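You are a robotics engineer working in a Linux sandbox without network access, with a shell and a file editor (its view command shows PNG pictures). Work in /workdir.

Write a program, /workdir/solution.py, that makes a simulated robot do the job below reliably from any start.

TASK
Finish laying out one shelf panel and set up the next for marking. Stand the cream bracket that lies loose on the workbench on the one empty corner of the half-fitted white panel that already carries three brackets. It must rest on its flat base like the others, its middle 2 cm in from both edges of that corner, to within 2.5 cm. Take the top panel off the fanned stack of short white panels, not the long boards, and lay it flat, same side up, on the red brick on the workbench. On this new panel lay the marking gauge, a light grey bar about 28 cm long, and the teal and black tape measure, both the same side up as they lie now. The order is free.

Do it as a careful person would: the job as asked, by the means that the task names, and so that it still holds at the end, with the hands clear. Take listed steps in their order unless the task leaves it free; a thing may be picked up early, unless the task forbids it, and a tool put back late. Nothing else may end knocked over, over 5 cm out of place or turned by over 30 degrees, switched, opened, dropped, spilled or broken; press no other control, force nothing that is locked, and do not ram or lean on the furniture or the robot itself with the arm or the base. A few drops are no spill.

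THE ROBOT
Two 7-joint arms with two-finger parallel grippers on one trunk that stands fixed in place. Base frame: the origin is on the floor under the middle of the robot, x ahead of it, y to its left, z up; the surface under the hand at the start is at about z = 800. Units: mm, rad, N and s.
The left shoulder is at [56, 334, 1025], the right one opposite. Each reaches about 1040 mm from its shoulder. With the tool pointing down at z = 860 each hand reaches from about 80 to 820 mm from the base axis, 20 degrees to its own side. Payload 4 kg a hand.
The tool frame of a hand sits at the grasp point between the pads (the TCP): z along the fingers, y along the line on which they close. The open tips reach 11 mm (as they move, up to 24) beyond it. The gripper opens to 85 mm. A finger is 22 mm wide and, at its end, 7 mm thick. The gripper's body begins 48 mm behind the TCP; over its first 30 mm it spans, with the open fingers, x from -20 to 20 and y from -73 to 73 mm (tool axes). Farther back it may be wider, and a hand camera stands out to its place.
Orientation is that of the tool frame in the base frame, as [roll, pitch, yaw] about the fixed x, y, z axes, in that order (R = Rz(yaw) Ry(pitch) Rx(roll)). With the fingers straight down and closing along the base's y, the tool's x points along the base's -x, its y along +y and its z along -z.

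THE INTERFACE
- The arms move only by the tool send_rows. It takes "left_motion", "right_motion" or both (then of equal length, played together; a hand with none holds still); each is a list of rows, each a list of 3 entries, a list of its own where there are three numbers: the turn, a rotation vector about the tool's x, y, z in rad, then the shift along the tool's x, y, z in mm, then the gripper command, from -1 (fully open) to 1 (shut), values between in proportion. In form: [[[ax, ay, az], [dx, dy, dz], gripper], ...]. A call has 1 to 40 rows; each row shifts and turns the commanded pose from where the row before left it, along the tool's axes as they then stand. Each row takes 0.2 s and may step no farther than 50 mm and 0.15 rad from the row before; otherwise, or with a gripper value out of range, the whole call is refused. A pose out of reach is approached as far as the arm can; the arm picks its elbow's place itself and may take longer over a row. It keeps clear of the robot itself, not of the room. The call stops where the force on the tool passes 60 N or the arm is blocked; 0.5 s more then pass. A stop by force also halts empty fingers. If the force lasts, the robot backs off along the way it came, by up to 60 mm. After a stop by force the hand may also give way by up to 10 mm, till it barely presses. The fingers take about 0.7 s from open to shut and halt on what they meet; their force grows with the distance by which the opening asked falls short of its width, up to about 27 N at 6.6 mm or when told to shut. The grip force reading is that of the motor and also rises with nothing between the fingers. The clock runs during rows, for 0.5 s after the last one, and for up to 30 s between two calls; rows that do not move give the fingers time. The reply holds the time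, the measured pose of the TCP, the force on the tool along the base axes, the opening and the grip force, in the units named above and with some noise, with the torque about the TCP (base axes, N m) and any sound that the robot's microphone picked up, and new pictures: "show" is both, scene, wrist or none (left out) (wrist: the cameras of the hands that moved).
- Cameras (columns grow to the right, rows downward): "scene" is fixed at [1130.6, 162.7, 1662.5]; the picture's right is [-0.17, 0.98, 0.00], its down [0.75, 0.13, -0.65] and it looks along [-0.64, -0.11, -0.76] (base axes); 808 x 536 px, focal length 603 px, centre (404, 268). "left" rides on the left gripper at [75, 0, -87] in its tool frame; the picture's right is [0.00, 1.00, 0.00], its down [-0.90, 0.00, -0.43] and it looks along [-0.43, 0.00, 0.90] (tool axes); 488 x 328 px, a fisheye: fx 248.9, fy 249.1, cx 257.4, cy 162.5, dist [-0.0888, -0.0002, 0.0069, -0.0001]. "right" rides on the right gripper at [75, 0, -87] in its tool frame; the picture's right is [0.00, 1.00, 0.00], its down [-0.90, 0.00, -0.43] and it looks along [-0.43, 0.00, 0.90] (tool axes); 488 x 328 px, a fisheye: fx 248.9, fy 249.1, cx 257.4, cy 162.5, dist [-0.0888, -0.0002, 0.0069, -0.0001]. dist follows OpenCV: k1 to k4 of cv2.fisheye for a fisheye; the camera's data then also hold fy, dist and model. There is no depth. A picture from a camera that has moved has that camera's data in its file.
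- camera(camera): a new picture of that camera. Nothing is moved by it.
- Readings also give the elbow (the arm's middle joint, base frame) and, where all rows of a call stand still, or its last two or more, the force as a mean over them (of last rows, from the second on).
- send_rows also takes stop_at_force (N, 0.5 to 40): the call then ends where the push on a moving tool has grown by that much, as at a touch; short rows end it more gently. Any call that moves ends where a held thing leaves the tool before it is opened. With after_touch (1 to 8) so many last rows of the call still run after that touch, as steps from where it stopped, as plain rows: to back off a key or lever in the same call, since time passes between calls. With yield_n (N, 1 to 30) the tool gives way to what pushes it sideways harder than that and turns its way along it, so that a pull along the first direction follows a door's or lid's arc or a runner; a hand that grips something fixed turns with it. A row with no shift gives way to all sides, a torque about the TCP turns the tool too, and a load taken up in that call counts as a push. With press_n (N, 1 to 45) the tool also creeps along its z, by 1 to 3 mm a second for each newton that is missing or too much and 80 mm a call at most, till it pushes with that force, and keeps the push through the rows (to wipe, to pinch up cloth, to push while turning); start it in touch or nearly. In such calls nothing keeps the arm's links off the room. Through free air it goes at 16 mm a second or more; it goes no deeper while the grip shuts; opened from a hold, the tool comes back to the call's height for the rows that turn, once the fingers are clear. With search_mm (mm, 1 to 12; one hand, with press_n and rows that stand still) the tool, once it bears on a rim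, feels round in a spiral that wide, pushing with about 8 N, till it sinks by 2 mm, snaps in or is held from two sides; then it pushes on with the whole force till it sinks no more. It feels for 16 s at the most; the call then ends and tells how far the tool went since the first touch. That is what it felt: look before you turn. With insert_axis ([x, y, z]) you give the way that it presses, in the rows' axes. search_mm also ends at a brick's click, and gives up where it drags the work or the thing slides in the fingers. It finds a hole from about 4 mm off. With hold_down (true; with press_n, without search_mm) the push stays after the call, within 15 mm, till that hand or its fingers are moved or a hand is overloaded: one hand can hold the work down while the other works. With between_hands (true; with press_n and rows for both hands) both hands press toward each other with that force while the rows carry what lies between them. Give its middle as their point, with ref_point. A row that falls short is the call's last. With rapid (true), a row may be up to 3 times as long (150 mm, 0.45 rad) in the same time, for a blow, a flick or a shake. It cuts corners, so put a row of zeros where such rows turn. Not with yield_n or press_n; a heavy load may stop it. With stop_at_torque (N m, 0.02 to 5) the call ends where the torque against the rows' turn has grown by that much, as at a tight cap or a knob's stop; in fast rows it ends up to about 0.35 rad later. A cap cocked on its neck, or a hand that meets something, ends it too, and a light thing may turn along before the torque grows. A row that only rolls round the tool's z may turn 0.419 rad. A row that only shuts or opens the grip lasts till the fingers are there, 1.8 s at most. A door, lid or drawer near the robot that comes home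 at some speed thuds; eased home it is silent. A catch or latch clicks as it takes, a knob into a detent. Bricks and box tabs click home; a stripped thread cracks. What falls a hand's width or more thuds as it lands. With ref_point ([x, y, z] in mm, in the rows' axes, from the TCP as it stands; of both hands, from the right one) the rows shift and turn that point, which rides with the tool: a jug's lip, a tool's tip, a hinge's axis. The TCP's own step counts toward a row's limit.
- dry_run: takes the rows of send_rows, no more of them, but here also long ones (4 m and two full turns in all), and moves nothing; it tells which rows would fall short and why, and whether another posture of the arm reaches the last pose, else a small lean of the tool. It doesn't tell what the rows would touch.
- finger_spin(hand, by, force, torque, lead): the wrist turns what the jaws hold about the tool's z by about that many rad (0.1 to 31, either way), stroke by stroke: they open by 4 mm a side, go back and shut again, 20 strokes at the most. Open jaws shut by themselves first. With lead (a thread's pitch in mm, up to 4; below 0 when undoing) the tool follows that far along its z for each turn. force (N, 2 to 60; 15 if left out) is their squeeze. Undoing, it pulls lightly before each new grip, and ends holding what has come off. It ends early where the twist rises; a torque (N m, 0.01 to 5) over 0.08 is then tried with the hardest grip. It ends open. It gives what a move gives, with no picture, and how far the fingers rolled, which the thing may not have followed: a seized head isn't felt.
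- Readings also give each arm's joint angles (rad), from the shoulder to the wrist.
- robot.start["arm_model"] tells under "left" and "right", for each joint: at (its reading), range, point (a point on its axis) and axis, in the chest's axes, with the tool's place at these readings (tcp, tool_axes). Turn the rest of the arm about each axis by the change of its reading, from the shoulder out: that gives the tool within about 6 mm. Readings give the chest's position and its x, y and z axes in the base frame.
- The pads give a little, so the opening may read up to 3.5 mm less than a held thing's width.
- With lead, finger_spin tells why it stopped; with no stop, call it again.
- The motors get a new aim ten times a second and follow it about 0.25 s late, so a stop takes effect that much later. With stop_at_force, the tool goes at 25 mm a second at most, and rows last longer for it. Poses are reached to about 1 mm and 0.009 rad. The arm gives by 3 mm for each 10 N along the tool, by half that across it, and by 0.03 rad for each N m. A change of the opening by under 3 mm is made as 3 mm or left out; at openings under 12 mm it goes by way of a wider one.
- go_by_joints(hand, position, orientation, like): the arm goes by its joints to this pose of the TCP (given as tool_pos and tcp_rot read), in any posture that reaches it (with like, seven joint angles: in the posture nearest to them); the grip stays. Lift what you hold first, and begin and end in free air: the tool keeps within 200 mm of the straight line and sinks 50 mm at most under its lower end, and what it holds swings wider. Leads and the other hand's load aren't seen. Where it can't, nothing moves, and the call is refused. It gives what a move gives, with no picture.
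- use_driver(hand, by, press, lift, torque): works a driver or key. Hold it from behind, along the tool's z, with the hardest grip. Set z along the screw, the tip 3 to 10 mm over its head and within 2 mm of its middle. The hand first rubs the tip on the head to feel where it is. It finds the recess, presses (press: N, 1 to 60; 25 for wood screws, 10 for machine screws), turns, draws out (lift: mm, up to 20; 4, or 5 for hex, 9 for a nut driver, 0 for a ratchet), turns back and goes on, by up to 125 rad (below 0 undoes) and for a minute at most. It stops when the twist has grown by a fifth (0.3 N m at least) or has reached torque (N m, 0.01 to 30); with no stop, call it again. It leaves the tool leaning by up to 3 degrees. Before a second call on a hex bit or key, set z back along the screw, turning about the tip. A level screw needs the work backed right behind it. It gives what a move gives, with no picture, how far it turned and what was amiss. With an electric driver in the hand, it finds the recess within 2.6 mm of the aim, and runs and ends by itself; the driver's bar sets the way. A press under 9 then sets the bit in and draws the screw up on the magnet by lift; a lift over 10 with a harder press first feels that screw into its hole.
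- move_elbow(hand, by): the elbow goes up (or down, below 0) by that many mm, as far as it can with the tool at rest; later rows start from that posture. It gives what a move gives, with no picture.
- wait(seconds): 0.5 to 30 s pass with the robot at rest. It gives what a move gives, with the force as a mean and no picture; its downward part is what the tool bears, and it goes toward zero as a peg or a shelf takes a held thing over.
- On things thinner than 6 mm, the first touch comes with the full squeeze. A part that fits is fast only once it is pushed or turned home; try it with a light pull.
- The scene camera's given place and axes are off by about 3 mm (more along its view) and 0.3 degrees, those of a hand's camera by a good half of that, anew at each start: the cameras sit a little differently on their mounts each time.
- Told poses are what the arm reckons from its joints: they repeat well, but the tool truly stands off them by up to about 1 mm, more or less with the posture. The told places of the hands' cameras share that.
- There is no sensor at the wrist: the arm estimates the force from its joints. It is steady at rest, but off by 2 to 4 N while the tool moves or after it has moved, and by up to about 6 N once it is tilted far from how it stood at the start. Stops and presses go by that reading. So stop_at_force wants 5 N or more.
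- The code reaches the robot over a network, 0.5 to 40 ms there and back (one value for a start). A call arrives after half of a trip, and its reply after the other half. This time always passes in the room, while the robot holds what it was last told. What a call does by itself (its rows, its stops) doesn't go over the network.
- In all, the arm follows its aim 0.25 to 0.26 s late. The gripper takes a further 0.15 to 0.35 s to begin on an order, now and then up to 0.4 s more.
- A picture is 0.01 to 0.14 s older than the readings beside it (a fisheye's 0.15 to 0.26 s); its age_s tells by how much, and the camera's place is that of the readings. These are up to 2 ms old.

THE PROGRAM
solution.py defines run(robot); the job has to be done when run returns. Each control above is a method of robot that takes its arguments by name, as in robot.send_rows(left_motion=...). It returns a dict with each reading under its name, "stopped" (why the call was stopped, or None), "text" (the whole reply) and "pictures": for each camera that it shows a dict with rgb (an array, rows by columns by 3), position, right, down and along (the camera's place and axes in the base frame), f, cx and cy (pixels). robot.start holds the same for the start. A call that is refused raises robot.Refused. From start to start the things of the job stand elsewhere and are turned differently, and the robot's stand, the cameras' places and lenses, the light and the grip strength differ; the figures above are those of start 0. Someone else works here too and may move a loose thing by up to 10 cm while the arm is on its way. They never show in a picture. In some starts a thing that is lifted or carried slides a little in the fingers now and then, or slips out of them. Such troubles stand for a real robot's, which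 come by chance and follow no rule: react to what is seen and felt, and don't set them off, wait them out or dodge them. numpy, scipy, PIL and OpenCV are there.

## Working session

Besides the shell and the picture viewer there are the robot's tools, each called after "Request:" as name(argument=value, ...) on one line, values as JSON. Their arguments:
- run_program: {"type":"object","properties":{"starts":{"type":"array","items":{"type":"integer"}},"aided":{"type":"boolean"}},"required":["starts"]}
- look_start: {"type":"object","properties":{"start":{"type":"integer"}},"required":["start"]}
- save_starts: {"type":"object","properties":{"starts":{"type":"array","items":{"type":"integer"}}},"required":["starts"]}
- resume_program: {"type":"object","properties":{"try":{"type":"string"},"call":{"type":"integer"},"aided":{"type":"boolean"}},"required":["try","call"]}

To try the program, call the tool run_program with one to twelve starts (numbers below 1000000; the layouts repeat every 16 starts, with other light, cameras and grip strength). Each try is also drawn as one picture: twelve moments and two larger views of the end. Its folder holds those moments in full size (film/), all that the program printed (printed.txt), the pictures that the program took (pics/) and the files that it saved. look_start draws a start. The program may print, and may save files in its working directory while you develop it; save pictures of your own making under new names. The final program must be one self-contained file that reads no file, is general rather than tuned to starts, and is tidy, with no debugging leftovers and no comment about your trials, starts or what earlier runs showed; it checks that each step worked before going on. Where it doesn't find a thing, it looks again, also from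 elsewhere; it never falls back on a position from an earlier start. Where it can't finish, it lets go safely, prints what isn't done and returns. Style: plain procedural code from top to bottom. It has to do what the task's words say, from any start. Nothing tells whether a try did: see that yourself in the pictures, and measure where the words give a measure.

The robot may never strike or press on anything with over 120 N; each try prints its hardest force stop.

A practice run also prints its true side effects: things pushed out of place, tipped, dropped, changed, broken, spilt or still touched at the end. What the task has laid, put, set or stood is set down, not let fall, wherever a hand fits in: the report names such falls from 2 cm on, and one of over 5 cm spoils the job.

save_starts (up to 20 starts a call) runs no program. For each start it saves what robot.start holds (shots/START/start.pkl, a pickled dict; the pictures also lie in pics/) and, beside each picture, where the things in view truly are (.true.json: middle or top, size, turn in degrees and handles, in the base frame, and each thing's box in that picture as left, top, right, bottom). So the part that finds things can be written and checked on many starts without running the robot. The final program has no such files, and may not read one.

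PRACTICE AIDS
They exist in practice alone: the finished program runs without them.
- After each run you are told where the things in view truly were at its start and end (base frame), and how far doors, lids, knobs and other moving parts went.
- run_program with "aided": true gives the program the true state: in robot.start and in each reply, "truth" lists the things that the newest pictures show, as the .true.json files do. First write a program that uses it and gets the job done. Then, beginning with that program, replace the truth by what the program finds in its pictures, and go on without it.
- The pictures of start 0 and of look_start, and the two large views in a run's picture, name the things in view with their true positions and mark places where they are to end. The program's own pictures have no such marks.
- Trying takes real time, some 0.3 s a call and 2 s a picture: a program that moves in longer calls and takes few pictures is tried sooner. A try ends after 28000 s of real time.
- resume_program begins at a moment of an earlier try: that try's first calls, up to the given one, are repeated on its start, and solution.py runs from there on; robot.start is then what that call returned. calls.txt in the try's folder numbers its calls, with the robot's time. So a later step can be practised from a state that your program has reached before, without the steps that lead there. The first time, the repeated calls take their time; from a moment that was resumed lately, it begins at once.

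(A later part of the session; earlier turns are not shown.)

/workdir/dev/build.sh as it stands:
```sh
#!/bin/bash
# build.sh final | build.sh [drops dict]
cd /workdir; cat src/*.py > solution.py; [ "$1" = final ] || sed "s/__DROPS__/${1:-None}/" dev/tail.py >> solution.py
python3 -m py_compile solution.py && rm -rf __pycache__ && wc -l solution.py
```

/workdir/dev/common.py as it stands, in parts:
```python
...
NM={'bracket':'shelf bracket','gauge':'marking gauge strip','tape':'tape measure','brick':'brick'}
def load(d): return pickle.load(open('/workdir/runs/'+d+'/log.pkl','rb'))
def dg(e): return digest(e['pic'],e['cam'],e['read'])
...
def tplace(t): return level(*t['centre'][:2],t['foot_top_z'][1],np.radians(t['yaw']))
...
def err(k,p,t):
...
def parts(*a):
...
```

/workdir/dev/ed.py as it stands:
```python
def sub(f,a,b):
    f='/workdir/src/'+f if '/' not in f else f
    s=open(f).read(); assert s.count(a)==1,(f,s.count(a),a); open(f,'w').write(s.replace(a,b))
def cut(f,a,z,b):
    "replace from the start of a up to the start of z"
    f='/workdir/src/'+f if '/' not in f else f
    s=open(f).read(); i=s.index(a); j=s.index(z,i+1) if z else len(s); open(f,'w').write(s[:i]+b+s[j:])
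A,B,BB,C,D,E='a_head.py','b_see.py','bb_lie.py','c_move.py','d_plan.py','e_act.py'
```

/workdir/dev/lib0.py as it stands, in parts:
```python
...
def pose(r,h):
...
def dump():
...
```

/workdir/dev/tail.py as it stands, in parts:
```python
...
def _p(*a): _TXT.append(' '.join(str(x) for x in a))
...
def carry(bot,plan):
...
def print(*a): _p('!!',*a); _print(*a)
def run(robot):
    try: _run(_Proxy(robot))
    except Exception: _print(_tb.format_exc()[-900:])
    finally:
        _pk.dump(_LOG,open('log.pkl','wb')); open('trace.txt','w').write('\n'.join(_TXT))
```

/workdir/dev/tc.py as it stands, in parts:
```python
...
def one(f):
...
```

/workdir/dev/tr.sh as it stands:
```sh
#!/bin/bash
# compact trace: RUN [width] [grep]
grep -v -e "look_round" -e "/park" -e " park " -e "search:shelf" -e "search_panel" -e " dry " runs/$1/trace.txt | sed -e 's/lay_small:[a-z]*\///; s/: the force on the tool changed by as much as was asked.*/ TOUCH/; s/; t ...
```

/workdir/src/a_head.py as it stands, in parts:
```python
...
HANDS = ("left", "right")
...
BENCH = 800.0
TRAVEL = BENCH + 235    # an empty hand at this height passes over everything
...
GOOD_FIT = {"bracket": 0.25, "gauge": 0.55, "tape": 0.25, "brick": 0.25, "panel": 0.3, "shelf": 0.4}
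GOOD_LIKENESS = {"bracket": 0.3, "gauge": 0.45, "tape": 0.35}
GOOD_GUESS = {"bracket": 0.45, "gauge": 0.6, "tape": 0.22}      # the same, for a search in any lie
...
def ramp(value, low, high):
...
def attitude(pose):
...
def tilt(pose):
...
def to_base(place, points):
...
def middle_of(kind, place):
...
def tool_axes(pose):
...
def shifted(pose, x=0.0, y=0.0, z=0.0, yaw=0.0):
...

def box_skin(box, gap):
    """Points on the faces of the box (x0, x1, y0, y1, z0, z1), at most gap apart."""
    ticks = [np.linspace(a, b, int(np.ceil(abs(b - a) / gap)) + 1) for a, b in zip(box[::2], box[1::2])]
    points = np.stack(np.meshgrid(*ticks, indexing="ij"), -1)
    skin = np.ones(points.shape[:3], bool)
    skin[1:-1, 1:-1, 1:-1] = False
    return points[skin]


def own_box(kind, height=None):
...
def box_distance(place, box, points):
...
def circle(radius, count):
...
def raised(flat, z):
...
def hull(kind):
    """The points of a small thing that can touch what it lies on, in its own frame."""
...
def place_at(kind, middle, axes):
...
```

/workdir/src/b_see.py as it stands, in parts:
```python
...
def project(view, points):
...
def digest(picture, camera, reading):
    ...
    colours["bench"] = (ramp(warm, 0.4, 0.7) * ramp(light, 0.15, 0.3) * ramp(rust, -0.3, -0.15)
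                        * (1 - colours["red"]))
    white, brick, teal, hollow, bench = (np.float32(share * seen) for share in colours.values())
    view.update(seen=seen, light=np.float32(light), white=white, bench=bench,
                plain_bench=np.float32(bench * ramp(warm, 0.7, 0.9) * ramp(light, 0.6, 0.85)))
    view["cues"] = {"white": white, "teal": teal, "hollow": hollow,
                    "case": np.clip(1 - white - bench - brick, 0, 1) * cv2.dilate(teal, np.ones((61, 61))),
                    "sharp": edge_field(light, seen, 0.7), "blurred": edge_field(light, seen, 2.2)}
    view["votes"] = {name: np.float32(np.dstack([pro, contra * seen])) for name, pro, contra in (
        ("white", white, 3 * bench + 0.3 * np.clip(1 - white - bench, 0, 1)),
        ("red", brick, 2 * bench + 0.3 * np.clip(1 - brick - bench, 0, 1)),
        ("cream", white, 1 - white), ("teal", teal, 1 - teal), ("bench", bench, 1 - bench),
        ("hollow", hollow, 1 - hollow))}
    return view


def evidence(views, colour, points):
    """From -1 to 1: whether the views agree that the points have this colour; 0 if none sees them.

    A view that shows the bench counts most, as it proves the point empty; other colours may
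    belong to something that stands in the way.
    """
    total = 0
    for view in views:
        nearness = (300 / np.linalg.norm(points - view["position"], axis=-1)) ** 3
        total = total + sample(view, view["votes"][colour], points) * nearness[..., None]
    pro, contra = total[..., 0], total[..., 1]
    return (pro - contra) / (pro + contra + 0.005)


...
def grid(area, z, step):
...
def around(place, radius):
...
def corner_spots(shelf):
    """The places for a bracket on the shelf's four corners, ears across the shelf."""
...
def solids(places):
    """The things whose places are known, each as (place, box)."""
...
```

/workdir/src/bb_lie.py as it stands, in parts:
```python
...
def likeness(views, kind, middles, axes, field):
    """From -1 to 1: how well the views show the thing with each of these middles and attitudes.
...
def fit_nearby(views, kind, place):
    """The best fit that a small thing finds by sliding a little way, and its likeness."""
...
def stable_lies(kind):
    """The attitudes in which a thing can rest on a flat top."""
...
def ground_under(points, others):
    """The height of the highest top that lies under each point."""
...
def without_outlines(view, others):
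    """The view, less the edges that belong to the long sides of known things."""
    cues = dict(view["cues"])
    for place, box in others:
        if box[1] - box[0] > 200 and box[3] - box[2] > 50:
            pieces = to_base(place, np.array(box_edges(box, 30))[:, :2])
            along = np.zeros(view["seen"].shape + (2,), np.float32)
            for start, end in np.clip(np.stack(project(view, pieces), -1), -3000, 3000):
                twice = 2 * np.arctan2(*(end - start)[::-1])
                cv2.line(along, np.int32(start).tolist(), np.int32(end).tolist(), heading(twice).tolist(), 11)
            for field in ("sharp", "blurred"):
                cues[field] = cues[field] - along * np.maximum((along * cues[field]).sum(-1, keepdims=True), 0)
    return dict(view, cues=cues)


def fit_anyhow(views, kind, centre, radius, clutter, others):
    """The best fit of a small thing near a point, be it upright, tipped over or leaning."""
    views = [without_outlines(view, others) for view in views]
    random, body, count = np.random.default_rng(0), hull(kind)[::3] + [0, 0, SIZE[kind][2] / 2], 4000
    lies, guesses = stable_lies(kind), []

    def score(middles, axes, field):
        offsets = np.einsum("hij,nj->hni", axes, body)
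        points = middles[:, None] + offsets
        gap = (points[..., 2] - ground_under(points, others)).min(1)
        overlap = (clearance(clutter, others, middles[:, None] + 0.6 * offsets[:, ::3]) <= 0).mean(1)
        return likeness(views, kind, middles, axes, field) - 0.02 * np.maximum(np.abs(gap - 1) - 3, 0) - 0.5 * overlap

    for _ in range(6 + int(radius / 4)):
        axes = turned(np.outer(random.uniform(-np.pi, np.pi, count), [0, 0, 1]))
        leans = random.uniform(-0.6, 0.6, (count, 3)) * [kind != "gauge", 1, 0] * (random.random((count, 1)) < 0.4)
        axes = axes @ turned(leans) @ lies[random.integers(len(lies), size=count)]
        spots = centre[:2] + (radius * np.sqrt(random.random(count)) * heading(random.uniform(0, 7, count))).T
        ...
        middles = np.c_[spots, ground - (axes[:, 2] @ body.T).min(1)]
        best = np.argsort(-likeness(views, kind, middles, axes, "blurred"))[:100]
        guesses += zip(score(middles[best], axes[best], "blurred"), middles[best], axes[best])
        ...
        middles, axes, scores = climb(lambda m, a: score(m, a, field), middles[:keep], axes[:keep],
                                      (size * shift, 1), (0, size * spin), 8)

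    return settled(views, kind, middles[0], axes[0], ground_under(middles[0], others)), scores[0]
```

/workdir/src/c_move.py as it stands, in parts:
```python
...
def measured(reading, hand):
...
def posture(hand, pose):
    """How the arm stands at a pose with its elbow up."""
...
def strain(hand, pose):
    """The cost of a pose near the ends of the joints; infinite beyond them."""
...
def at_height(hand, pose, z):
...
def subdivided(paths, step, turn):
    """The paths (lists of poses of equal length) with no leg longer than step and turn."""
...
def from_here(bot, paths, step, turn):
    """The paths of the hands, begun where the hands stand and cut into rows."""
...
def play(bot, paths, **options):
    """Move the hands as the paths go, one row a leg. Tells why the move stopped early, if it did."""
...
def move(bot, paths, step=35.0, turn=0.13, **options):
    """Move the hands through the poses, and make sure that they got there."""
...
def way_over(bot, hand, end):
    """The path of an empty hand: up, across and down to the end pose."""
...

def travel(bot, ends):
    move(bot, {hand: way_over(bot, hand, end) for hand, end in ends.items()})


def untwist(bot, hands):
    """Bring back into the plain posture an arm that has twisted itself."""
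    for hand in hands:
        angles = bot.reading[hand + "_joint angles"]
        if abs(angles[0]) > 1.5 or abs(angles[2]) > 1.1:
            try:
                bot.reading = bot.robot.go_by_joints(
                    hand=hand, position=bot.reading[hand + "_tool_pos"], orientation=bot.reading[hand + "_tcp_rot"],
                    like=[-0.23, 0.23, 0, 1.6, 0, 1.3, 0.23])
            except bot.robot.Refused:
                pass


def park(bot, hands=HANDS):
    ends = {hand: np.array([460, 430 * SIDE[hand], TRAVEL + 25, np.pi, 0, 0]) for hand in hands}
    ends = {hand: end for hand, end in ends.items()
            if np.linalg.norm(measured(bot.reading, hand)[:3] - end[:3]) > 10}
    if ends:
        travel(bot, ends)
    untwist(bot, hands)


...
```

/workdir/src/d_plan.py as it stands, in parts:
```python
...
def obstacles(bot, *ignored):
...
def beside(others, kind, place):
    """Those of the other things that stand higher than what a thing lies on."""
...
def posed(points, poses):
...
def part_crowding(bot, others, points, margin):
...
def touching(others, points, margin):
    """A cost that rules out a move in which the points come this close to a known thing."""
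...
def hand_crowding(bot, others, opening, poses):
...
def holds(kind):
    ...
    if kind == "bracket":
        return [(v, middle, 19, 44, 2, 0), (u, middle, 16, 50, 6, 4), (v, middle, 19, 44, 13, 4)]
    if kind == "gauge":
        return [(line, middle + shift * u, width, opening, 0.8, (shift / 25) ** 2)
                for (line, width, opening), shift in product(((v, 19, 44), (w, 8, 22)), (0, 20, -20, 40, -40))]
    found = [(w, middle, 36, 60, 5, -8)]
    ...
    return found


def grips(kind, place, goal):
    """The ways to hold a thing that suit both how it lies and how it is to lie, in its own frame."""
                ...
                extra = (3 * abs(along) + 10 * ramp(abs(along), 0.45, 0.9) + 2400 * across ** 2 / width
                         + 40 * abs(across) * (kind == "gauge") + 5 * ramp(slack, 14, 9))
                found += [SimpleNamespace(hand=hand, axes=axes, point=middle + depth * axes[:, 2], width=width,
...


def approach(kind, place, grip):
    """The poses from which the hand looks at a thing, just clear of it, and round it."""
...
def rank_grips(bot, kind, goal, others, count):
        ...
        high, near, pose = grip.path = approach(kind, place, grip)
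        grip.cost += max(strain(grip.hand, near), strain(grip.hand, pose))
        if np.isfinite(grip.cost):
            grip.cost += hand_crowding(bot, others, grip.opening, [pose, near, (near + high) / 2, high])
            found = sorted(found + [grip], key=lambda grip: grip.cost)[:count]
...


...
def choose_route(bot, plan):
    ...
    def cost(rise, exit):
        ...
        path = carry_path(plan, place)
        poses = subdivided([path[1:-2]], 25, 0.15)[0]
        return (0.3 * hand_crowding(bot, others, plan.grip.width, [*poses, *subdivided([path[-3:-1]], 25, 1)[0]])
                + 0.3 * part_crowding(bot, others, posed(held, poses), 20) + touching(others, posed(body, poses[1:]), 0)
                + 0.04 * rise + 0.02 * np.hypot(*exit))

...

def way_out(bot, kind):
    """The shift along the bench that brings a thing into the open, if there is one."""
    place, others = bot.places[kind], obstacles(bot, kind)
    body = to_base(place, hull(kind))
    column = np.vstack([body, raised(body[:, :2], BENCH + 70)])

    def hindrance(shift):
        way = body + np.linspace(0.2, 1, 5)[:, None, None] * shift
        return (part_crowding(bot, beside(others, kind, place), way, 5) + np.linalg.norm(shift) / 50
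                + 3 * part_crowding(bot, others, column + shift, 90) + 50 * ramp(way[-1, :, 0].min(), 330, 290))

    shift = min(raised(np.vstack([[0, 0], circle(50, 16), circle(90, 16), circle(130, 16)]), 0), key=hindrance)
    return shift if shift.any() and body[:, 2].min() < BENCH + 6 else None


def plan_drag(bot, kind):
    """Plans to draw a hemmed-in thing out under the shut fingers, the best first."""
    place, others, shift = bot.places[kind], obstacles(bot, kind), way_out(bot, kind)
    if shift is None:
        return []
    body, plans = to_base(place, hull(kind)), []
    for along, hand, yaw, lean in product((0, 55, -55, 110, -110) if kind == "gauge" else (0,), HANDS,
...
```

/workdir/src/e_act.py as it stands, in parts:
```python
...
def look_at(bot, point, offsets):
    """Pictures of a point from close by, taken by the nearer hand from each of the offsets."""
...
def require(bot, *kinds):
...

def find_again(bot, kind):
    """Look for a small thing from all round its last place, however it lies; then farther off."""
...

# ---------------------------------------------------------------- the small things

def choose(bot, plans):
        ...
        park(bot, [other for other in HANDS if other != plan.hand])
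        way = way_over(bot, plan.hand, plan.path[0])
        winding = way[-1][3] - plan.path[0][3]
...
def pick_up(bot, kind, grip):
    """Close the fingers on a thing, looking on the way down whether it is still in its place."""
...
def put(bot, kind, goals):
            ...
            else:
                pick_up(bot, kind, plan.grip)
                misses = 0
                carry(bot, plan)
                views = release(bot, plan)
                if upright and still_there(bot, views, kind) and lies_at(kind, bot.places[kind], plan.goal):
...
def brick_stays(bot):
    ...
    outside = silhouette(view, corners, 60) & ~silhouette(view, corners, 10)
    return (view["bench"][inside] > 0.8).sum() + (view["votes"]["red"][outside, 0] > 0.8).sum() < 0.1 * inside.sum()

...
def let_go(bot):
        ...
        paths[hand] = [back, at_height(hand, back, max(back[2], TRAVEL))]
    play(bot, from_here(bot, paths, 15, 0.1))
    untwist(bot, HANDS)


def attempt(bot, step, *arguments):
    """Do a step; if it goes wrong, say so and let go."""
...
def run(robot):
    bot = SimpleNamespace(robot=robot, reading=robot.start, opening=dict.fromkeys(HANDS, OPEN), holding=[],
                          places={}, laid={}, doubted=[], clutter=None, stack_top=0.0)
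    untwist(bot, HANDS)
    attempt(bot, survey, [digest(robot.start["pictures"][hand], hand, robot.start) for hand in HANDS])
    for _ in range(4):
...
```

```bash
cd /workdir; cp -r src dev/src_v2; python3 - <<'E'
exec(open('/workdir/dev/ed.py').read())
# thresholds
sub(A,'GOOD_LIKENESS = {"bracket": 0.3,','GOOD_LIKENESS = {"bracket": 0.22,')
# smaller views
sub(B,'''view["votes"] = {name: np.float32(np.dstack([pro, contra * seen])) for''','''view["votes"] = {name: np.uint8(80 * np.dstack([pro, contra * seen])) for''')
sub(B,'(pro + contra + 0.005)','(pro + contra + 0.4)')
sub(E,'''    return (view["bench"][inside] > 0.8).sum() + (view["votes"]["red"][outside, 0] > 0.8).sum() < 0.1 * inside.sum()''',
'''    wrong = (view["plain_bench"][inside] > 0.5).sum() + (view["votes"]["red"][outside, 0] > 64).sum()
    return wrong < 0.08 * inside.sum()''')
sub(BB,'if box[1] - box[0] > 200 and box[3] - box[2] > 50:','if box[1] - box[0] > 200:')
# untwisting before each travel
cut(C,'def travel(','def park(','''def untwist(bot, hands):
    """Take up an empty hand whose arm has twisted itself, and bring the arm back into the plain posture."""
    for hand in hands:
        angles = bot.reading[hand + "_joint angles"]
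        if abs(angles[0]) > 1.5 or abs(angles[2]) > 1.1:
            here = measured(bot.reading, hand)
            play(bot, from_here(bot, {hand: [at_height(hand, here, max(here[2], TRAVEL + 25))]}, 35, 0.13))
            try:
                bot.reading = bot.robot.go_by_joints(
                    hand=hand, position=bot.reading[hand + "_tool_pos"], orientation=bot.reading[hand + "_tcp_rot"],
                    like=[-0.23, 0.23, 0, 1.6, 0, 1.3, 0.23])
            except bot.robot.Refused:
                pass


def travel(bot, ends):
    untwist(bot, ends)
    move(bot, {hand: way_over(bot, hand, end) for hand, end in ends.items()})


''')
sub(E,'''    untwist(bot, HANDS)
    attempt(bot, survey''','''    attempt(bot, survey''')
sub(E,'''    play(bot, from_here(bot, paths, 15, 0.1))
    untwist(bot, HANDS)
''','''    play(bot, from_here(bot, paths, 15, 0.1))
''')
sub(E,'''        way = way_over(bot, plan.hand, plan.path[0])''','''        untwist(bot, [plan.hand])
        way = way_over(bot, plan.hand, plan.path[0])''')
# holds
sub(D,'return [(v, middle, 19, 44, 2, 0), (u, middle, 16, 50, 6, 4), (v, middle, 19, 44, 13, 4)]',
 'return [(v, middle, 19, 44, 2, 0), (v, middle, 19, 31, 2, 1), (u, middle, 16, 50, 6, 4),\n                (v, middle, 19, 44, 13, 12)]')
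sub(D,'''        return [(line, middle + shift * u, width, opening, 0.8, (shift / 25) ** 2)
                for (line, width, opening), shift in product(((v, 19, 44), (w, 8, 22)), (0, 20, -20, 40, -40))]''',
'''        return [(line, middle + shift * u, width, opening, 0.8, (shift / 25) ** 2) for (line, width, opening), shift
                in product(((v, 19, 44), (v, 19, 31), (w, 8, 22)), (0, 20, -20, 40, -40))]''')
sub(D,'''+ 40 * abs(across) * (kind == "gauge") + 5 * ramp(slack, 14, 9))''','''+ 40 * abs(across) * (kind == "gauge") + 5 * ramp(slack, 14, 9) + 5 * max(-camera_up[0], 0))''')
# failed grips cost more
sub(D,'''        grip.cost += max(strain(grip.hand, near), strain(grip.hand, pose))
''','''        grip.cost += max(strain(grip.hand, near), strain(grip.hand, pose))
        grip.cost += 5 * sum(hand == grip.hand and alike(pose, failed) for hand, failed in bot.failed)
''')
sub(A,'''def box_skin(''','''def alike(pose, other):
    return np.linalg.norm(pose[:3] - other[:3]) < 15 and np.abs(tool_axes(pose) - tool_axes(other)).max() < 0.25


def box_skin(''')
sub(E,'''                pick_up(bot, kind, plan.grip)
                misses = 0
                carry(bot, plan)
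''','''                bot.failed.append((plan.hand, plan.grip.path[-1]))
                pick_up(bot, kind, plan.grip)
                misses = 0
                carry(bot, plan)
''')
sub(E,'places={}, laid={}, doubted=[],','places={}, laid={}, failed=[], doubted=[],')
# no tunnelling through thin boards
sub(D,'''        poses = subdivided([path[1:-2]], 25, 0.15)[0]
''','''        poses = subdivided([path[1:-2]], 25, 0.15)[0]
        swept = subdivided(posed(body, poses[1:]).swapaxes(0, 1), ...)
''') if 0 else None
sub(D,'''                + 0.3 * part_crowding(bot, others, posed(held, poses), 20) + touching(others, posed(body, poses[1:]), 0)
                + 0.04 * rise''','''                + 0.3 * part_crowding(bot, others, posed(held, poses), 20)
                + touching(others, np.linspace(swept[1:-1], swept[2:], 4), 0) + 0.04 * rise''')
sub(D,'''        poses = subdivided([path[1:-2]], 25, 0.15)[0]
''','''        poses = subdivided([path[1:-2]], 25, 0.15)[0]
        swept = posed(body, poses)
''')
cut(D,'def way_out(','def plan_drag(','''def way_out(bot, kind):
    """The shift along the bench that brings a thing where the fingers can get round it, if there is one."""
    place = bot.places[kind]
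    others, body = beside(obstacles(bot, kind), kind, place), to_base(place, hull(kind))
    column, options = raised(body[:, :2], BENCH + 70), grips(kind, place, place)[:24]
    paths = [np.array(approach(kind, place, grip)[1:]) for grip in options]

    def hindrance(shift):
        way = body + np.linspace(0.2, 1, 5)[:, None, None] * shift
        access = [grip.cost + strain(grip.hand, shifted(path[-1], *shift))
                  + hand_crowding(bot, others, grip.opening + 8, shifted(path, *shift))
                  for grip, path in zip(options, paths)]
        return (min(100, *access) + part_crowding(bot, others, way, 5) + part_crowding(bot, others, column + shift, 15)
                + np.linalg.norm(shift) / 50 + 50 * ramp(way[-1, :, 0].min(), 330, 290))

    shifts = np.vstack([[0, 0], *(circle(radius, 12) for radius in (25, 50, 90, 130))])
    shift = min(raised(shifts, 0), key=hindrance)
    return shift if shift.any() and body[:, 2].min() < BENCH + 6 else None


''')
sub('/workdir/dev/tail.py',"_pk.dump(_LOG","import resource; _p('RSS',resource.getrusage(0).ru_maxrss//1024); _pk.dump(_LOG")
E
dev/build.sh; cat dev/tc.py; dev/tr.sh 018_start119 220 | grep -n "gauge\|!!" | head -30
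```

```text
1660 solution.py
# fit_anyhow on the saved cases of one kind
exec(open('/workdir/dev/common.py').read())
from multiprocessing import Pool
FREE=np.full((152,200,40),500,np.float32)
def one(f):
    c=pickle.load(open(f,'rb')); t=c['truth']; k=c['kind']
    if k!=sys.argv[1]: return None
    v=[dg(e) for e in c['entries']]
    P=dict(c['known'])
    for i,s in enumerate(corner_spots(P['shelf'])[:3]): P[f'bracket {i}']=s
    cen=np.mean([e['read'][e['cam']+'_tool_pos'] for e in c['entries']],0)+[45,0,0]
    O=list(solids(P).values())
    p,s=fit_anyhow(v,k,cen,140,FREE,O)
    s2=0;q=p
    if len(sys.argv)>2:
        tp=level(*t['centre'][:2],999,np.radians(t['yaw'])); h=SIZE[k][0]/2+8; w=max(SIZE[k][1]/2+8,h*(k!='gauge'))
        q,s2=fit_anyhow(v,k,cen,140,FREE,O+[(tp,(-h,h,-w,w,-300,0))])
    return f"{f.split('/')[-1][:-4]} {s:.2f} {err(k,p,t)} z{np.round(attitude(p)[:2,2],1)}"+(f" false {s2:.2f} {err(k,q,t)}" if s2 else '')
if __name__=='__main__':
    print('\n'.join(l for l in Pool(2).map(one,sorted(glob.glob('/workdir/dev/cases/*.pkl')),1) if l))
4:  * search:gauge ([711.22,-68.8,808,0,0,0],0.86) 0.4s
6:  * survey {'shelf': [552.15,-198.74,810,0],'brick': [459.16,50.74,865,1.65],'panel': [471.42,305.01,890,2.71],'stack': [471.42,305.01,880,2.71],'tape': [620.24,140.41,836,4.72],'gauge': [711.22,-68.8,808,0],'bracket': [
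44:  * fit_nearby:gauge ([713.09,-68.39,808,-0,-0,-0],0.9) 0.0s
46:  * fit_nearby:gauge ([713.09,-68.75,808,-0,-0,-0],0.94) 0.0s
52:!! the gauge slipped out of the fingers
55:98 t170.8 T[669,-112,804] y0 tl0 find_again:gauge  r [581.9,-193.6,964.8] F[1.8,-0.2,1.2] w85.3  
56:101 t176.2 T[669,-112,804] y0 tl0 find_again:gauge  r [669.7,-191.2,930.2] F[0.2,-0.6,1.1] w85.3  
57:104 t180.8 T[669,-112,804] y0 tl0 find_again:gauge  r [670.5,-31.2,929.9] F[1.5,-1.1,0] w85.3  
58:107 t185.5 T[669,-112,804] y0 tl0 find_again:gauge  r [581,-31.7,929.2] F[1.3,0.3,0] w85.3  
59:  * fit_nearby:gauge ([668.95,-110.13,808,3.13,-0,-0],0.79) 0.0s
60:  * fit_anyhow:gauge ([668.95,-110.13,808,3.13,-0,-0],0.82) 6.5s
63:!! there is no way to move the gauge
91:!! there is no way to move the gauge
103:!! there is no way to move the gauge
115:!! there is no way to move the gauge
125:!! Not done: the gauge.
```

```bash
cd /workdir; sed -i 's/bot\.failed/bot.tried/; s/failed=\[\]/tried=[]/; s/alike(pose, failed) for hand, failed in/alike(pose, tried) for hand, tried in/' src/*.py; python3 - <<'E'
exec(open('/workdir/dev/ed.py').read())
cut(E,'def find_again(','# ---------------------------------------------------------------- the small things','''def search_round(bot, kind, place, radius):
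    """Pictures from all round a place, the best fit of a small thing near it in any lie, and its score."""
    middle = middle_of(kind, place)
    centre = np.r_[middle[:2], ground_under(middle, obstacles(bot))]
    views = look_at(bot, centre, ((-90, -80), (0, -80), (0, 80), (-90, 80)))
    return views, *fit_anyhow(views, kind, centre, radius, bot.clutter, obstacles(bot))


def find_again(bot, kind):
    """Look for a small thing from all round its last place, however it lies; then farther off."""
    last = bot.places.pop(kind)
    views, place, score = search_round(bot, kind, last, 140)
    body = to_base(last, hull(kind))
    rested = body[:, 2].min() < ground_under(middle_of(kind, last), obstacles(bot)) + 3
    if rested and not touching([(place, own_box(kind))], body, 5):      # that fit may be of something else
        unmoved, likely = fit_nearby(views, kind, last)
        if likely > max(GOOD_LIKENESS[kind], score - 0.25):
            bot.places[kind] = unmoved
            return
    if np.linalg.norm((middle_of(kind, place) - middle_of(kind, last))[:2]) > 45 and score > GOOD_GUESS[kind] / 2:
        views, place, score = search_round(bot, kind, place, 30)
    middle, axes = middle_of(kind, place), attitude(place)
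    if kind == "gauge" and tilt(place) > 1 and axes[:2, 2] @ (middle - middle_of(kind, last))[:2] < 0:
        # Its faces look alike; what tumbles onto its side turns its top the way that it went.
        place = place_at(kind, middle, axes * [-1, 1, -1])
    if score > GOOD_GUESS[kind]:
        bot.places[kind] = place
    require(bot, kind)


''')
E
dev/build.sh; (OMP_NUM_THREADS=1 python3 dev/tc.py bracket f) 2>&1 | cut -c1-150
```

```text
1672 solution.py
015_start12_00 0.67 (-2,-1,1 y1 t0/0) z[-0.  0.] false 0.40 (59,-133,8 y-40 t123/0)
015_start12_01 0.69 (-2,-0,0 y1 t0/0) z[0. 0.] false 0.52 (113,1,1 y-14 t90/0)
015_start13_00 0.62 (-1,-2,1 y1 t90/90) z[-0.5  0.9] false 0.47 (155,19,11 y-33 t90/90)
015_start13_01 0.66 (-0,-1,1 y-1 t0/0) z[-0.  0.] false 0.52 (45,27,-4 y-75 t134/0)
015_start14_00 0.73 (-2,0,0 y-1 t0/0) z[0. 0.] false 0.36 (109,-12,7 y49 t118/0)
015_start14_01 0.65 (-2,0,1 y1 t0/0) z[0. 0.] false 0.41 (77,-117,-2 y89 t124/0)
017_start12_00 0.49 (-2,1,1 y0 t90/90) z[ 0.6 -0.8] false 0.40 (122,-139,15 y-19 t122/90)
017_start12_01 0.40 (3,-150,11 y-34 t90/90) z[ 0. -1.] false 0.39 (43,-133,5 y-45 t139/90)
017_start12_02 0.59 (-2,1,1 y-1 t90/90) z[ 0.5 -0.8] false 0.39 (64,-116,11 y-31 t90/90)
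017_start12_03 0.59 (-1,1,1 y-3 t90/90) z[ 0.6 -0.8] false 0.37 (72,-120,11 y-44 t90/90)
017_start14_00 0.76 (-2,-0,0 y0 t0/0) z[0. 0.] false 0.36 (91,-11,11 y20 t90/0)
017_start14_01 0.61 (-2,1,1 y2 t90/90) z[-0.7  0.7] false 0.35 (96,0,11 y-39 t90/90)
```

```bash
cd /workdir; cat > /tmp/x.py <<'E'
exec(open('/workdir/dev/common.py').read())
c=pickle.load(open('/workdir/dev/cases/017_start12_01.pkl','rb')); print(c['truth'])
v=[dg(e) for e in c['entries']]
ims=[]
for w in v:
    u,r=project(w,np.array(c['truth']['centre'],float)); im=w['rgb'][...,::-1].copy(); cv2.circle(im,(int(u),int(r)),30,(0,255,0),1); ims.append(im)
cv2.imwrite('/workdir/dev/t.png',np.vstack([np.hstack(ims[:2]),np.hstack(ims[2:4])]))
E
python3 /tmp/x.py
```

```text
{'name': 'shelf bracket', 'centre': [441.0, -46.0, 809.0], 'size': [41.0, 19.0, 19.0], 'yaw': 36.0, 'tilt': 90, 'foot_top_z': [800.0, 819.0]}
```

View /workdir/dev/t.png

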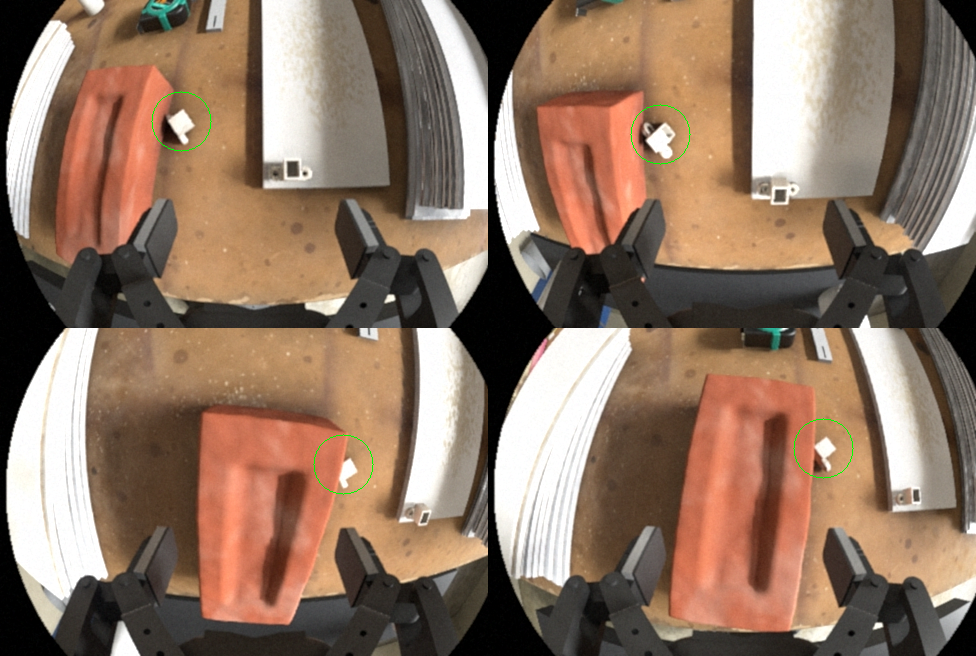

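```bash
cd /workdir; cat > /tmp/x.py <<'E'
exec(open('/workdir/dev/common.py').read())
FREE=np.full((152,200,40),500,np.float32)
c=pickle.load(open('/workdir/dev/cases/017_start12_01.pkl','rb')); t=c['truth']
v=[dg(e) for e in c['entries']]
P=dict(c['known'])
for i,s in enumerate(corner_spots(P['shelf'])[:3]): P[f'bracket {i}']=s
O=list(solids(P).values())
for r in (20,40,80):
    p,s=fit_anyhow(v,'bracket',np.array([441,-46,800.]),r,FREE,O); print(r,s,err('bracket',p,t),parts(v,'bracket',middle_of('bracket',p)[None],attitude(p)[None],'sharp'),parts(v,'bracket',middle_of('bracket',p)[None],attitude(p)[None],'blurred'))
E
OMP_NUM_THREADS=1 python3 /tmp/x.py
```

```text
20 0.47022472844435925 (-2,1,1 y-4 t90/90) {'edges': 0.42, 'white': 0.52, 'hollow': 0.0} {'edges': 0.25, 'white': 0.52, 'hollow': 0.0}
40 0.47099995616355983 (-2,1,1 y-4 t90/90) {'edges': 0.42, 'white': 0.52, 'hollow': 0.0} {'edges': 0.25, 'white': 0.52, 'hollow': 0.0}
80 0.46968840818944313 (-2,1,1 y-4 t90/90) {'edges': 0.42, 'white': 0.52, 'hollow': 0.0} {'edges': 0.25, 'white': 0.52, 'hollow': 0.0}
```

```bash
cd /workdir; python3 - <<'E'
exec(open('/workdir/dev/ed.py').read())
sub(BB,'''def fit_anyhow(''','''def speck(views, middles, others):
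    """From 0 to 1: whether each point lies in a small cream speck with bare bench all round it."""
    ring = middles[:, None] * [1, 1, 0] + raised(circle(30, 8), BENCH)
    apart = np.all([box_distance(place, box, middles) > 10 for place, box in others], axis=0)
    return apart * ramp(evidence(views, "cream", middles), 0, 0.6) * ramp(evidence(views, "bench", ring).mean(1), -0.3, 0.3)


def fit_anyhow(''')
sub(BB,'''    def score(middles, axes, field):
''','''    def looks(middles, axes, field):
        return likeness(views, kind, middles, axes, field) + (kind == "bracket" and 0.2 * speck(views, middles, others))

    def score(middles, axes, field):
''')
sub(BB,'return likeness(views, kind, middles, axes, field) - 0.02 * np.maximum','return looks(middles, axes, field) - 0.02 * np.maximum')
sub(BB,'best = np.argsort(-likeness(views, kind, middles, axes, "blurred"))[:100]','best = np.argsort(-looks(middles, axes, "blurred"))[:100]')
sub(BB,'''(0, size * spin), 8)

    return''','''(0, size * spin), 8)
    return''')
E
grep -n "nearness" src/b_see.py; (OMP_NUM_THREADS=1 python3 dev/tc.py bracket f) 2>&1 | cut -c1-150
```

```text
97:        nearness = (300 / np.linalg.norm(points - view["position"], axis=-1)) ** 3
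98:        total = total + sample(view, view["votes"][colour], points) * nearness[..., None]
015_start12_00 0.73 (-2,-1,1 y1 t0/0) z[-0.  0.] false 0.56 (-109,-94,37 y-14 t59/0)
015_start12_01 0.88 (-2,-0,0 y1 t0/0) z[0. 0.] false 0.72 (102,4,-7 y-15 t166/0)
015_start13_00 0.82 (-1,-2,1 y-1 t90/90) z[-0.5  0.9] false 0.47 (155,19,11 y-33 t90/90)
015_start13_01 0.73 (50,32,9 y-64 t70/0) z[-0.  -0.9] false 0.79 (47,31,1 y88 t90/0)
015_start14_00 0.74 (-2,0,0 y-1 t0/0) z[0. 0.] false 0.55 (9,-135,9 y5 t111/0)
015_start14_01 0.65 (-2,1,0 y1 t0/0) z[0. 0.] false 0.50 (-22,-105,-1 y-41 t150/0)
017_start12_00 0.69 (-2,1,1 y0 t90/90) z[ 0.6 -0.8] false 0.58 (-49,-99,38 y-28 t59/90)
017_start12_01 0.75 (143,-23,-5 y-33 t157/90) z[-0.  -0.4] false 0.75 (143,-23,-5 y-33 t157/90)
017_start12_02 0.79 (-2,1,1 y-2 t90/90) z[ 0.5 -0.9] false 0.45 (37,-57,35 y-19 t51/90)
017_start12_03 0.80 (-1,1,1 y-3 t90/90) z[ 0.6 -0.8] false 0.49 (33,-67,34 y-42 t88/90)
017_start14_00 0.78 (-2,-0,1 y-0 t0/0) z[0. 0.] false 0.52 (11,-136,6 y15 t102/0)
017_start14_01 0.81 (-2,1,1 y1 t90/90) z[-0.7  0.7] false 0.55 (-8,-131,-4 y26 t157/90)
```

```bash
cd /workdir; python3 - <<'E'
exec(open('/workdir/dev/ed.py').read())
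cut(BB,'def speck(','def fit_anyhow(','''def speck(views, middles, others):
    """From 0 to 1: whether each point lies in a small cream speck with bare bench all round it."""
    ring = middles[:, None] * [1, 1, 0] + raised(circle(30, 8), BENCH)
    alone = (middles[:, 2] < BENCH + 15) & np.all([box_distance(*solid, middles) > 12 for solid in others], axis=0)
    return alone * ramp(evidence(views, "cream", middles), 0, 0.6) * ramp(evidence(views, "bench", ring).mean(1), -0.3, 0.3)


''')
sub('/workdir/dev/tc.py',"""    for i,s in enumerate(corner_spots(P['shelf'])[:3]): P[f'bracket {i}']=s
""","""    T=[q for e in c['entries'] for q in e['truth'] if 'centre' in q]
    for i,s in enumerate(corner_spots(P['shelf'])):
        if any(q['name']=='shelf bracket' and np.linalg.norm(s[:2]-q['centre'][:2])<15 and q['centre']!=t['centre'] for q in T): P[f'bracket {i}']=s
    for o in ('gauge','tape'):
        for q in T:
            if o!=k and q['name']==NM[o]: P[o]=tplace(q)
""")
E
(OMP_NUM_THREADS=1 python3 dev/tc.py bracket f) 2>&1 | cut -c1-150
```

```text
015_start12_00 0.73 (-2,-1,1 y0 t0/0) z[-0.  0.] false 0.40 (59,-133,8 y-40 t123/0)
015_start12_01 0.89 (-2,-0,1 y-1 t0/0) z[-0.  0.] false 0.41 (105,15,7 y-18 t53/0)
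015_start13_00 0.82 (-1,-2,1 y-1 t90/90) z[-0.5  0.9] false 0.47 (155,19,11 y-33 t90/90)
015_start13_01 0.67 (-0,5,6 y15 t45/0) z[-0.3 -0.6] false 0.43 (-118,-91,11 y-84 t90/0)
015_start14_00 0.74 (-2,0,0 y-1 t0/0) z[0. 0.] false 0.55 (7,-143,-4 y-66 t155/0)
015_start14_01 0.65 (-2,0,1 y1 t0/0) z[0. 0.] false 0.50 (-22,-105,-1 y-40 t150/0)
017_start12_00 0.69 (-2,1,1 y0 t90/90) z[ 0.6 -0.8] false 0.40 (122,-139,15 y-19 t122/90)
017_start12_01 0.67 (-2,1,1 y-4 t90/90) z[ 0.5 -0.8] false 0.39 (43,-133,5 y-45 t139/90)
017_start12_02 0.79 (-2,1,1 y-2 t90/90) z[ 0.5 -0.9] false 0.39 (64,-116,11 y-31 t90/90)
017_start12_03 0.80 (-1,1,1 y-3 t90/90) z[ 0.6 -0.8] false 0.45 (-115,-58,-3 y5 t116/90)
017_start14_00 0.79 (-2,-0,1 y-0 t0/0) z[ 0. -0.] false 0.55 (9,-142,-2 y-79 t156/0)
017_start14_01 0.81 (-2,1,1 y1 t90/90) z[-0.7  0.7] false 0.55 (-8,-131,-3 y24 t157/90)
```

```bash
cd /workdir; python3 - <<'E'
exec(open('/workdir/dev/ed.py').read())
cut(BB,'def speck(','def fit_anyhow(','''def cream_specks(views, area, others):
    """The points that lie in small cream specks with bare bench all round them."""
    points = grid(area, BENCH + 12, 3)
    cream, bench = (np.float32(evidence(views, colour, points)) for colour in ("cream", "bench"))
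    alone = np.all([box_distance(*solid, points) > 12 for solid in others], axis=0)
    return points[alone & (cv2.blur(cream, (5, 5)) > 0.1) & (cv2.blur(bench, (23, 23)) > 0.1)]


''')
cut(BB,'    def looks(','    def score(','''    def looks(middles, axes, field):
        in_speck = (np.linalg.norm(middles[:, None] - specks, axis=2) < 10).any(1)
        return likeness(views, kind, middles, axes, field) + 0.2 * in_speck

''')
sub(BB,'''    lies, guesses = stable_lies(kind), []
''','''    lies, guesses = stable_lies(kind), []
    specks = cream_specks(views, around(centre, radius + 30), others) if kind == "bracket" else np.zeros((0, 3))
''')
E
(OMP_NUM_THREADS=1 python3 dev/tc.py bracket f) 2>&1 | cut -c1-150
```

```text
015_start12_00 0.87 (-2,-1,0 y0 t0/0) z[0. 0.] false 0.40 (59,-133,8 y-40 t123/0)
015_start12_01 0.89 (-2,0,1 y-0 t0/0) z[-0.  0.] false 0.41 (105,15,7 y-18 t53/0)
015_start13_00 0.82 (-1,-2,1 y-1 t90/90) z[-0.5  0.9] false 0.52 (7,-94,4 y-18 t90/90)
015_start13_01 0.64 (-0,-1,0 y-1 t0/0) z[0. 0.] false 0.43 (-118,-91,11 y-84 t90/0)
015_start14_00 0.93 (-2,0,0 y-1 t0/0) z[0. 0.] false 0.59 (17,-140,7 y57 t107/0)
015_start14_01 0.85 (-2,0,0 y2 t0/0) z[0. 0.] false 0.55 (-20,-109,4 y-20 t92/0)
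017_start12_00 0.69 (-2,1,1 y1 t90/90) z[ 0.6 -0.8] false 0.40 (122,-139,15 y-19 t122/90)
017_start12_01 0.67 (-2,1,1 y-4 t90/90) z[ 0.5 -0.9] false 0.39 (43,-133,5 y-45 t139/90)
017_start12_02 0.79 (-2,1,1 y-2 t90/90) z[ 0.5 -0.9] false 0.47 (-109,-62,-2 y33 t130/90)
017_start12_03 0.79 (-1,1,1 y-3 t90/90) z[ 0.6 -0.8] false 0.37 (72,-120,11 y-44 t90/90)
017_start14_00 0.96 (-2,-0,0 y-0 t0/0) z[0. 0.] false 0.58 (8,-140,10 y-35 t103/0)
017_start14_01 0.81 (-2,1,1 y1 t90/90) z[-0.7  0.7] false 0.55 (-1,-128,2 y-28 t105/90)
```

```bash
cd /workdir; dev/build.sh; awk 'length>120' src/*.py | head
```

```text
1684 solution.py
```

Request:
run_program(starts=[112,118,119], aided=true)

```text
start 112: the program ran to its end; ended at 695 s after 417 calls; force stops 0; side effects: none; picture: runs/020_start112/film.png
truly, at the start (base frame, mm): shelf bracket middle [318.0, -298.0, 809.0], turned 66.0 degrees; front corner of the half-fitted panel's bare end top [388.0, -293.0, 810.0], turned 0.0 degrees; shelf panel middle [470.0, 256.0, 885.0], turned -24.0 degrees; brick middle [410.0, -66.0, 832.0], turned 16.0 degrees; marking gauge strip middle [710.0, -120.0, 804.0], turned 0.0 degrees; tape measure middle [780.0, 153.0, 818.0], turned 98.0 degrees; shelf panel middle [468.0, 250.0, 875.0], turned -24.0 degrees; shelf panel middle [471.0, 262.0, 865.0], turned -22.0 degrees; shelf panel middle [469.0, 261.0, 855.0], turned -20.0 degrees; shelf panel middle [470.0, 262.0, 845.0], turned -18.0 degrees; shelf panel middle [471.0, 263.0, 835.0], turned -16.0 degrees; shelf panel middle [466.0, 261.0, 825.0], turned -13.0 degrees; shelf panel middle [459.0, 256.0, 815.0], turned -12.0 degrees; shelf panel middle [453.0, 253.0, 805.0], turned -10.0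 degrees; shelf bracket middle [390.0, -207.0, 819.0], turned -90.0 degrees; crumpled paper wipe middle [435.0, 407.0, 812.0], its own corners [[419.0, 455.0, 808.0], [402.0, 350.0, 805.0], [475.0, 361.0, 813.0], [450.0, 468.0, 815.0]], 67% lying open
truly, at the end (base frame, mm): shelf bracket middle [396.0, -291.0, 819.0], turned 91.0 degrees; front corner of the half-fitted panel's bare end top [388.0, -293.0, 810.0], turned 0.0 degrees; shelf panel middle [405.0, -35.0, 870.0], turned 32.0 degrees; brick middle [410.0, -66.0, 832.0], turned 16.0 degrees; marking gauge strip middle [421.0, -69.0, 879.0], turned 32.0 degrees; tape measure middle [381.0, -22.0, 893.0], turned -177.0 degrees; long drawer board middle [626.0, -454.0, 885.0], turned -6.0 degrees; long drawer board middle [626.0, -452.0, 875.0], turned -6.0 degrees; crumpled paper wipe middle [435.0, 407.0, 812.0], its own corners [[419.0, 455.0, 808.0], [402.0, 350.0, 805.0], [475.0, 361.0, 813.0], [450.0, 468.0, 815.0]], 67% lying open; steel pincers middle [443.0, 442.0, 805.0], turned -155.0 degrees; long drawer board middle [628.0, -453.0, 865.0], turned -6.0 degrees; shelf panel middle [471.0, 262.0, 865.0], turned -22.0 degrees; pincers handle middle [448.0, 456.0, 804.0], turned to -0.0 degrees (shut 0.0, open 30.0); shelf panel middle [469.0, 250.0, 875.0], turned -25.0 degrees; long drawer board middle [627.0, -449.0, 855.0], turned -6.0 degrees; shelf panel middle [469.0, 261.0, 855.0], turned -20.0 degrees
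truly, parts that move: spray button slides from 0 (shut) to 4 (open) mm: -0 at the start, -0 to -0 on the way, -0 at the end; pincers handle turns from 0 (shut) to 30 (open) degrees: -0 at the start, -0 to -0 on the way, -0 at the end; battery release button slides from 0 (shut) to 4 (open) mm: -0 at the start, -0 to -0 on the way, -0 at the end; charge gauge key slides from 0 (shut) to 2 (open) mm: -0 at the start, -0 to -0 on the way, -0 at the end; tape hook slides from 0 (shut) to 400 (open) mm: -0 at the start, -0 to -0 on the way, -0 at the end; blower trigger slides from 0 (shut) to 7 (open) mm: -0 at the start, -0 to -0 on the way, -0 at the end; tape lock slides from 0 (shut) to 7 (open) mm: 0 at the start, 0 to 0 on the way, 0 at the end
the gauge is not where it was
the left hand did not get where it was sent (out of reach)
the panel is not where it was
the panel is not where it was
there is no way to move the gauge
The job is done.

start 118: the program ran to its end; ended at 257 s after 156 calls; force stops 0; side effects: none; picture: runs/020_start118/film.png
truly, at the start (base frame, mm): shelf bracket middle [319.0, -249.0, 809.0], turned -148.0 degrees; front corner of the half-fitted panel's bare end top [388.0, -343.0, 810.0], turned 0.0 degrees; shelf panel middle [470.0, 206.0, 885.0], turned -24.0 degrees; brick middle [356.0, -122.0, 832.0], turned 15.0 degrees; marking gauge strip middle [710.0, -170.0, 804.0], turned 0.0 degrees; tape measure middle [555.0, 42.0, 818.0], turned 78.0 degrees; shelf panel middle [468.0, 200.0, 875.0], turned -24.0 degrees; shelf panel middle [471.0, 212.0, 865.0], turned -22.0 degrees; shelf panel middle [469.0, 211.0, 855.0], turned -20.0 degrees; shelf panel middle [470.0, 212.0, 845.0], turned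 -18.0 degrees; shelf panel middle [471.0, 213.0, 835.0], turned -16.0 degrees; shelf panel middle [466.0, 211.0, 825.0], turned -13.0 degrees; shelf panel middle [459.0, 206.0, 815.0], turned -12.0 degrees; shelf panel middle [453.0, 203.0, 805.0], turned -10.0 degrees; shelf bracket middle [390.0, -257.0, 819.0], turned -90.0 degrees; crumpled paper wipe middle [435.0, 357.0, 812.0], its own corners [[419.0, 405.0, 808.0], [402.0, 300.0, 805.0], [475.0, 311.0, 813.0], [450.0, 418.0, 815.0]], 67% lying open
truly, at the end (base frame, mm): shelf bracket middle [393.0, -344.0, 819.0], turned 91.0 degrees; front corner of the half-fitted panel's bare end top [388.0, -343.0, 810.0], turned 0.0 degrees; shelf panel middle [361.0, -117.0, 870.0], turned 13.0 degrees; brick middle [356.0, -122.0, 832.0], turned 15.0 degrees; marking gauge strip middle [353.0, -79.0, 879.0], turned 13.0 degrees; tape measure middle [361.0, -139.0, 893.0], turned 163.0 degrees; long drawer board middle [626.0, -504.0, 885.0], turned -6.0 degrees; pincers handle middle [448.0, 406.0, 804.0], turned to -0.0 degrees (shut 0.0, open 30.0); steel pincers middle [443.0, 392.0, 805.0], turned -155.0 degrees; profile offcut middle [603.0, 423.0, 843.0], turned -72.0 degrees; crumpled paper wipe middle [435.0, 357.0, 812.0], its own corners [[419.0, 405.0, 808.0], [402.0, 300.0, 805.0], [475.0, 311.0, 813.0], [450.0, 418.0, 815.0]], 67% lying open; long drawer board middle [626.0, -502.0, 875.0], turned -6.0 degrees; long drawer board middle [628.0, -503.0, 865.0], turned -6.0 degrees; long drawer board middle [627.0, -499.0, 855.0], turned -6.0 degrees; screw box middle [365.0, 529.0, 828.0], turned -66.0 degrees; long drawer board middle [630.0, -501.0, 845.0], turned -6.0 degrees
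truly, parts that move: pincers handle turns from 0 (shut) to 30 (open) degrees: -0 at the start, -0 to -0 on the way, -0 at the end; tape lock slides from 0 (shut) to 7 (open) mm: 0 at the start, 0 to 0 on the way, 0 at the end; spray button slides from 0 (shut) to 4 (open) mm: -0 at the start, -0 to -0 on the way, -0 at the end; hinge arm turns from 0 (shut) to 100 (open) degrees: -0 at the start, -0 to -0 on the way, -0 at the end; charge gauge key slides from 0 (shut) to 2 (open) mm: -0 at the start, -0 to -0 on the way, -0 at the end; battery release button slides from 0 (shut) to 4 (open) mm: -0 at the start, -0 to -0 on the way, -0 at the end; blower trigger slides from 0 (shut) to 7 (open) mm: -0 at the start, -0 to -0 on the way, -0 at the end; tape hook slides from 0 (shut) to 400 (open) mm: -0 at the start, -0 to -0 on the way, -0 at the end
The job is done.

start 119: the program ran to its end; ended at 245 s after 147 calls; force stops 0; side effects: none; picture: runs/020_start119/film.png
truly, at the start (base frame, mm): shelf bracket middle [297.0, -97.0, 809.0], turned -15.0 degrees; front corner of the half-fitted panel's bare end top [388.0, -243.0, 810.0], turned 0.0 degrees; shelf panel middle [470.0, 306.0, 885.0], turned -24.0 degrees; brick middle [457.0, 51.0, 832.0], turned -84.0 degrees; marking gauge strip middle [710.0, -70.0, 804.0], turned 0.0 degrees; tape measure middle [619.0, 141.0, 818.0], turned -89.0 degrees; shelf bracket middle [391.0, -157.0, 819.0], turned -90.0 degrees; shelf panel middle [468.0, 300.0, 875.0], turned -24.0 degrees; shelf panel middle [471.0, 312.0, 865.0], turned -22.0 degrees; shelf panel middle [469.0, 311.0, 855.0], turned -20.0 degrees; half-fitted shelf panel middle [550.0, -200.0, 805.0], turned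 0.0 degrees; shelf panel middle [470.0, 312.0, 845.0], turned -18.0 degrees; shelf panel middle [471.0, 313.0, 835.0], turned -16.0 degrees; shelf panel middle [466.0, 311.0, 825.0], turned -13.0 degrees; shelf panel middle [459.0, 306.0, 815.0], turned -12.0 degrees; shelf panel middle [453.0, 303.0, 805.0], turned -10.0 degrees
truly, at the end (base frame, mm): shelf bracket middle [396.0, -242.0, 819.0], turned -90.0 degrees; front corner of the half-fitted panel's bare end top [388.0, -243.0, 810.0], turned 0.0 degrees; shelf panel middle [446.0, 54.0, 870.0], turned -12.0 degrees; brick middle [457.0, 51.0, 832.0], turned -84.0 degrees; marking gauge strip middle [450.0, 12.0, 879.0], turned -12.0 degrees; tape measure middle [463.0, 74.0, 893.0], turned -71.0 degrees; shelf panel middle [469.0, 300.0, 875.0], turned -24.0 degrees; shelf panel middle [471.0, 312.0, 865.0], turned -22.0 degrees; shelf panel middle [469.0, 311.0, 855.0], turned -20.0 degrees; long drawer board middle [626.0, -403.0, 885.0], turned -6.0 degrees; shelf panel middle [470.0, 312.0, 845.0], turned -18.0 degrees; crumpled paper wipe middle [435.0, 458.0, 812.0], its own corners [[419.0, 505.0, 808.0], [402.0, 400.0, 805.0], [475.0, 411.0, 813.0], [450.0, 518.0, 815.0]], 67% lying open; long drawer board middle [626.0, -401.0, 875.0], turned -6.0 degrees; shelf panel middle [471.0, 313.0, 835.0], turned -16.0 degrees; long drawer board middle [628.0, -403.0, 865.0], turned -6.0 degrees; shelf panel middle [466.0, 311.0, 825.0], turned -13.0 degrees
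truly, parts that move: pincers handle turns from 0 (shut) to 30 (open) degrees: -0 at the start, -0 to -0 on the way, -0 at the end; spray button slides from 0 (shut) to 4 (open) mm: -0 at the start, -0 to -0 on the way, -0 at the end; tape hook slides from 0 (shut) to 400 (open) mm: -0 at the start, -0 to -0 on the way, -0 at the end; charge gauge key slides from 0 (shut) to 2 (open) mm: -0 at the start, -0 to -0 on the way, -0 at the end; battery release button slides from 0 (shut) to 4 (open) mm: -0 at the start, -0 to -0 on the way, -0 at the end; blower trigger slides from 0 (shut) to 7 (open) mm: -0 at the start, -0 to -0 on the way, -0 at the end; tape lock slides from 0 (shut) to 7 (open) mm: 0 at the start, 0 to 0 on the way, 0 at the end
The job is done.
```

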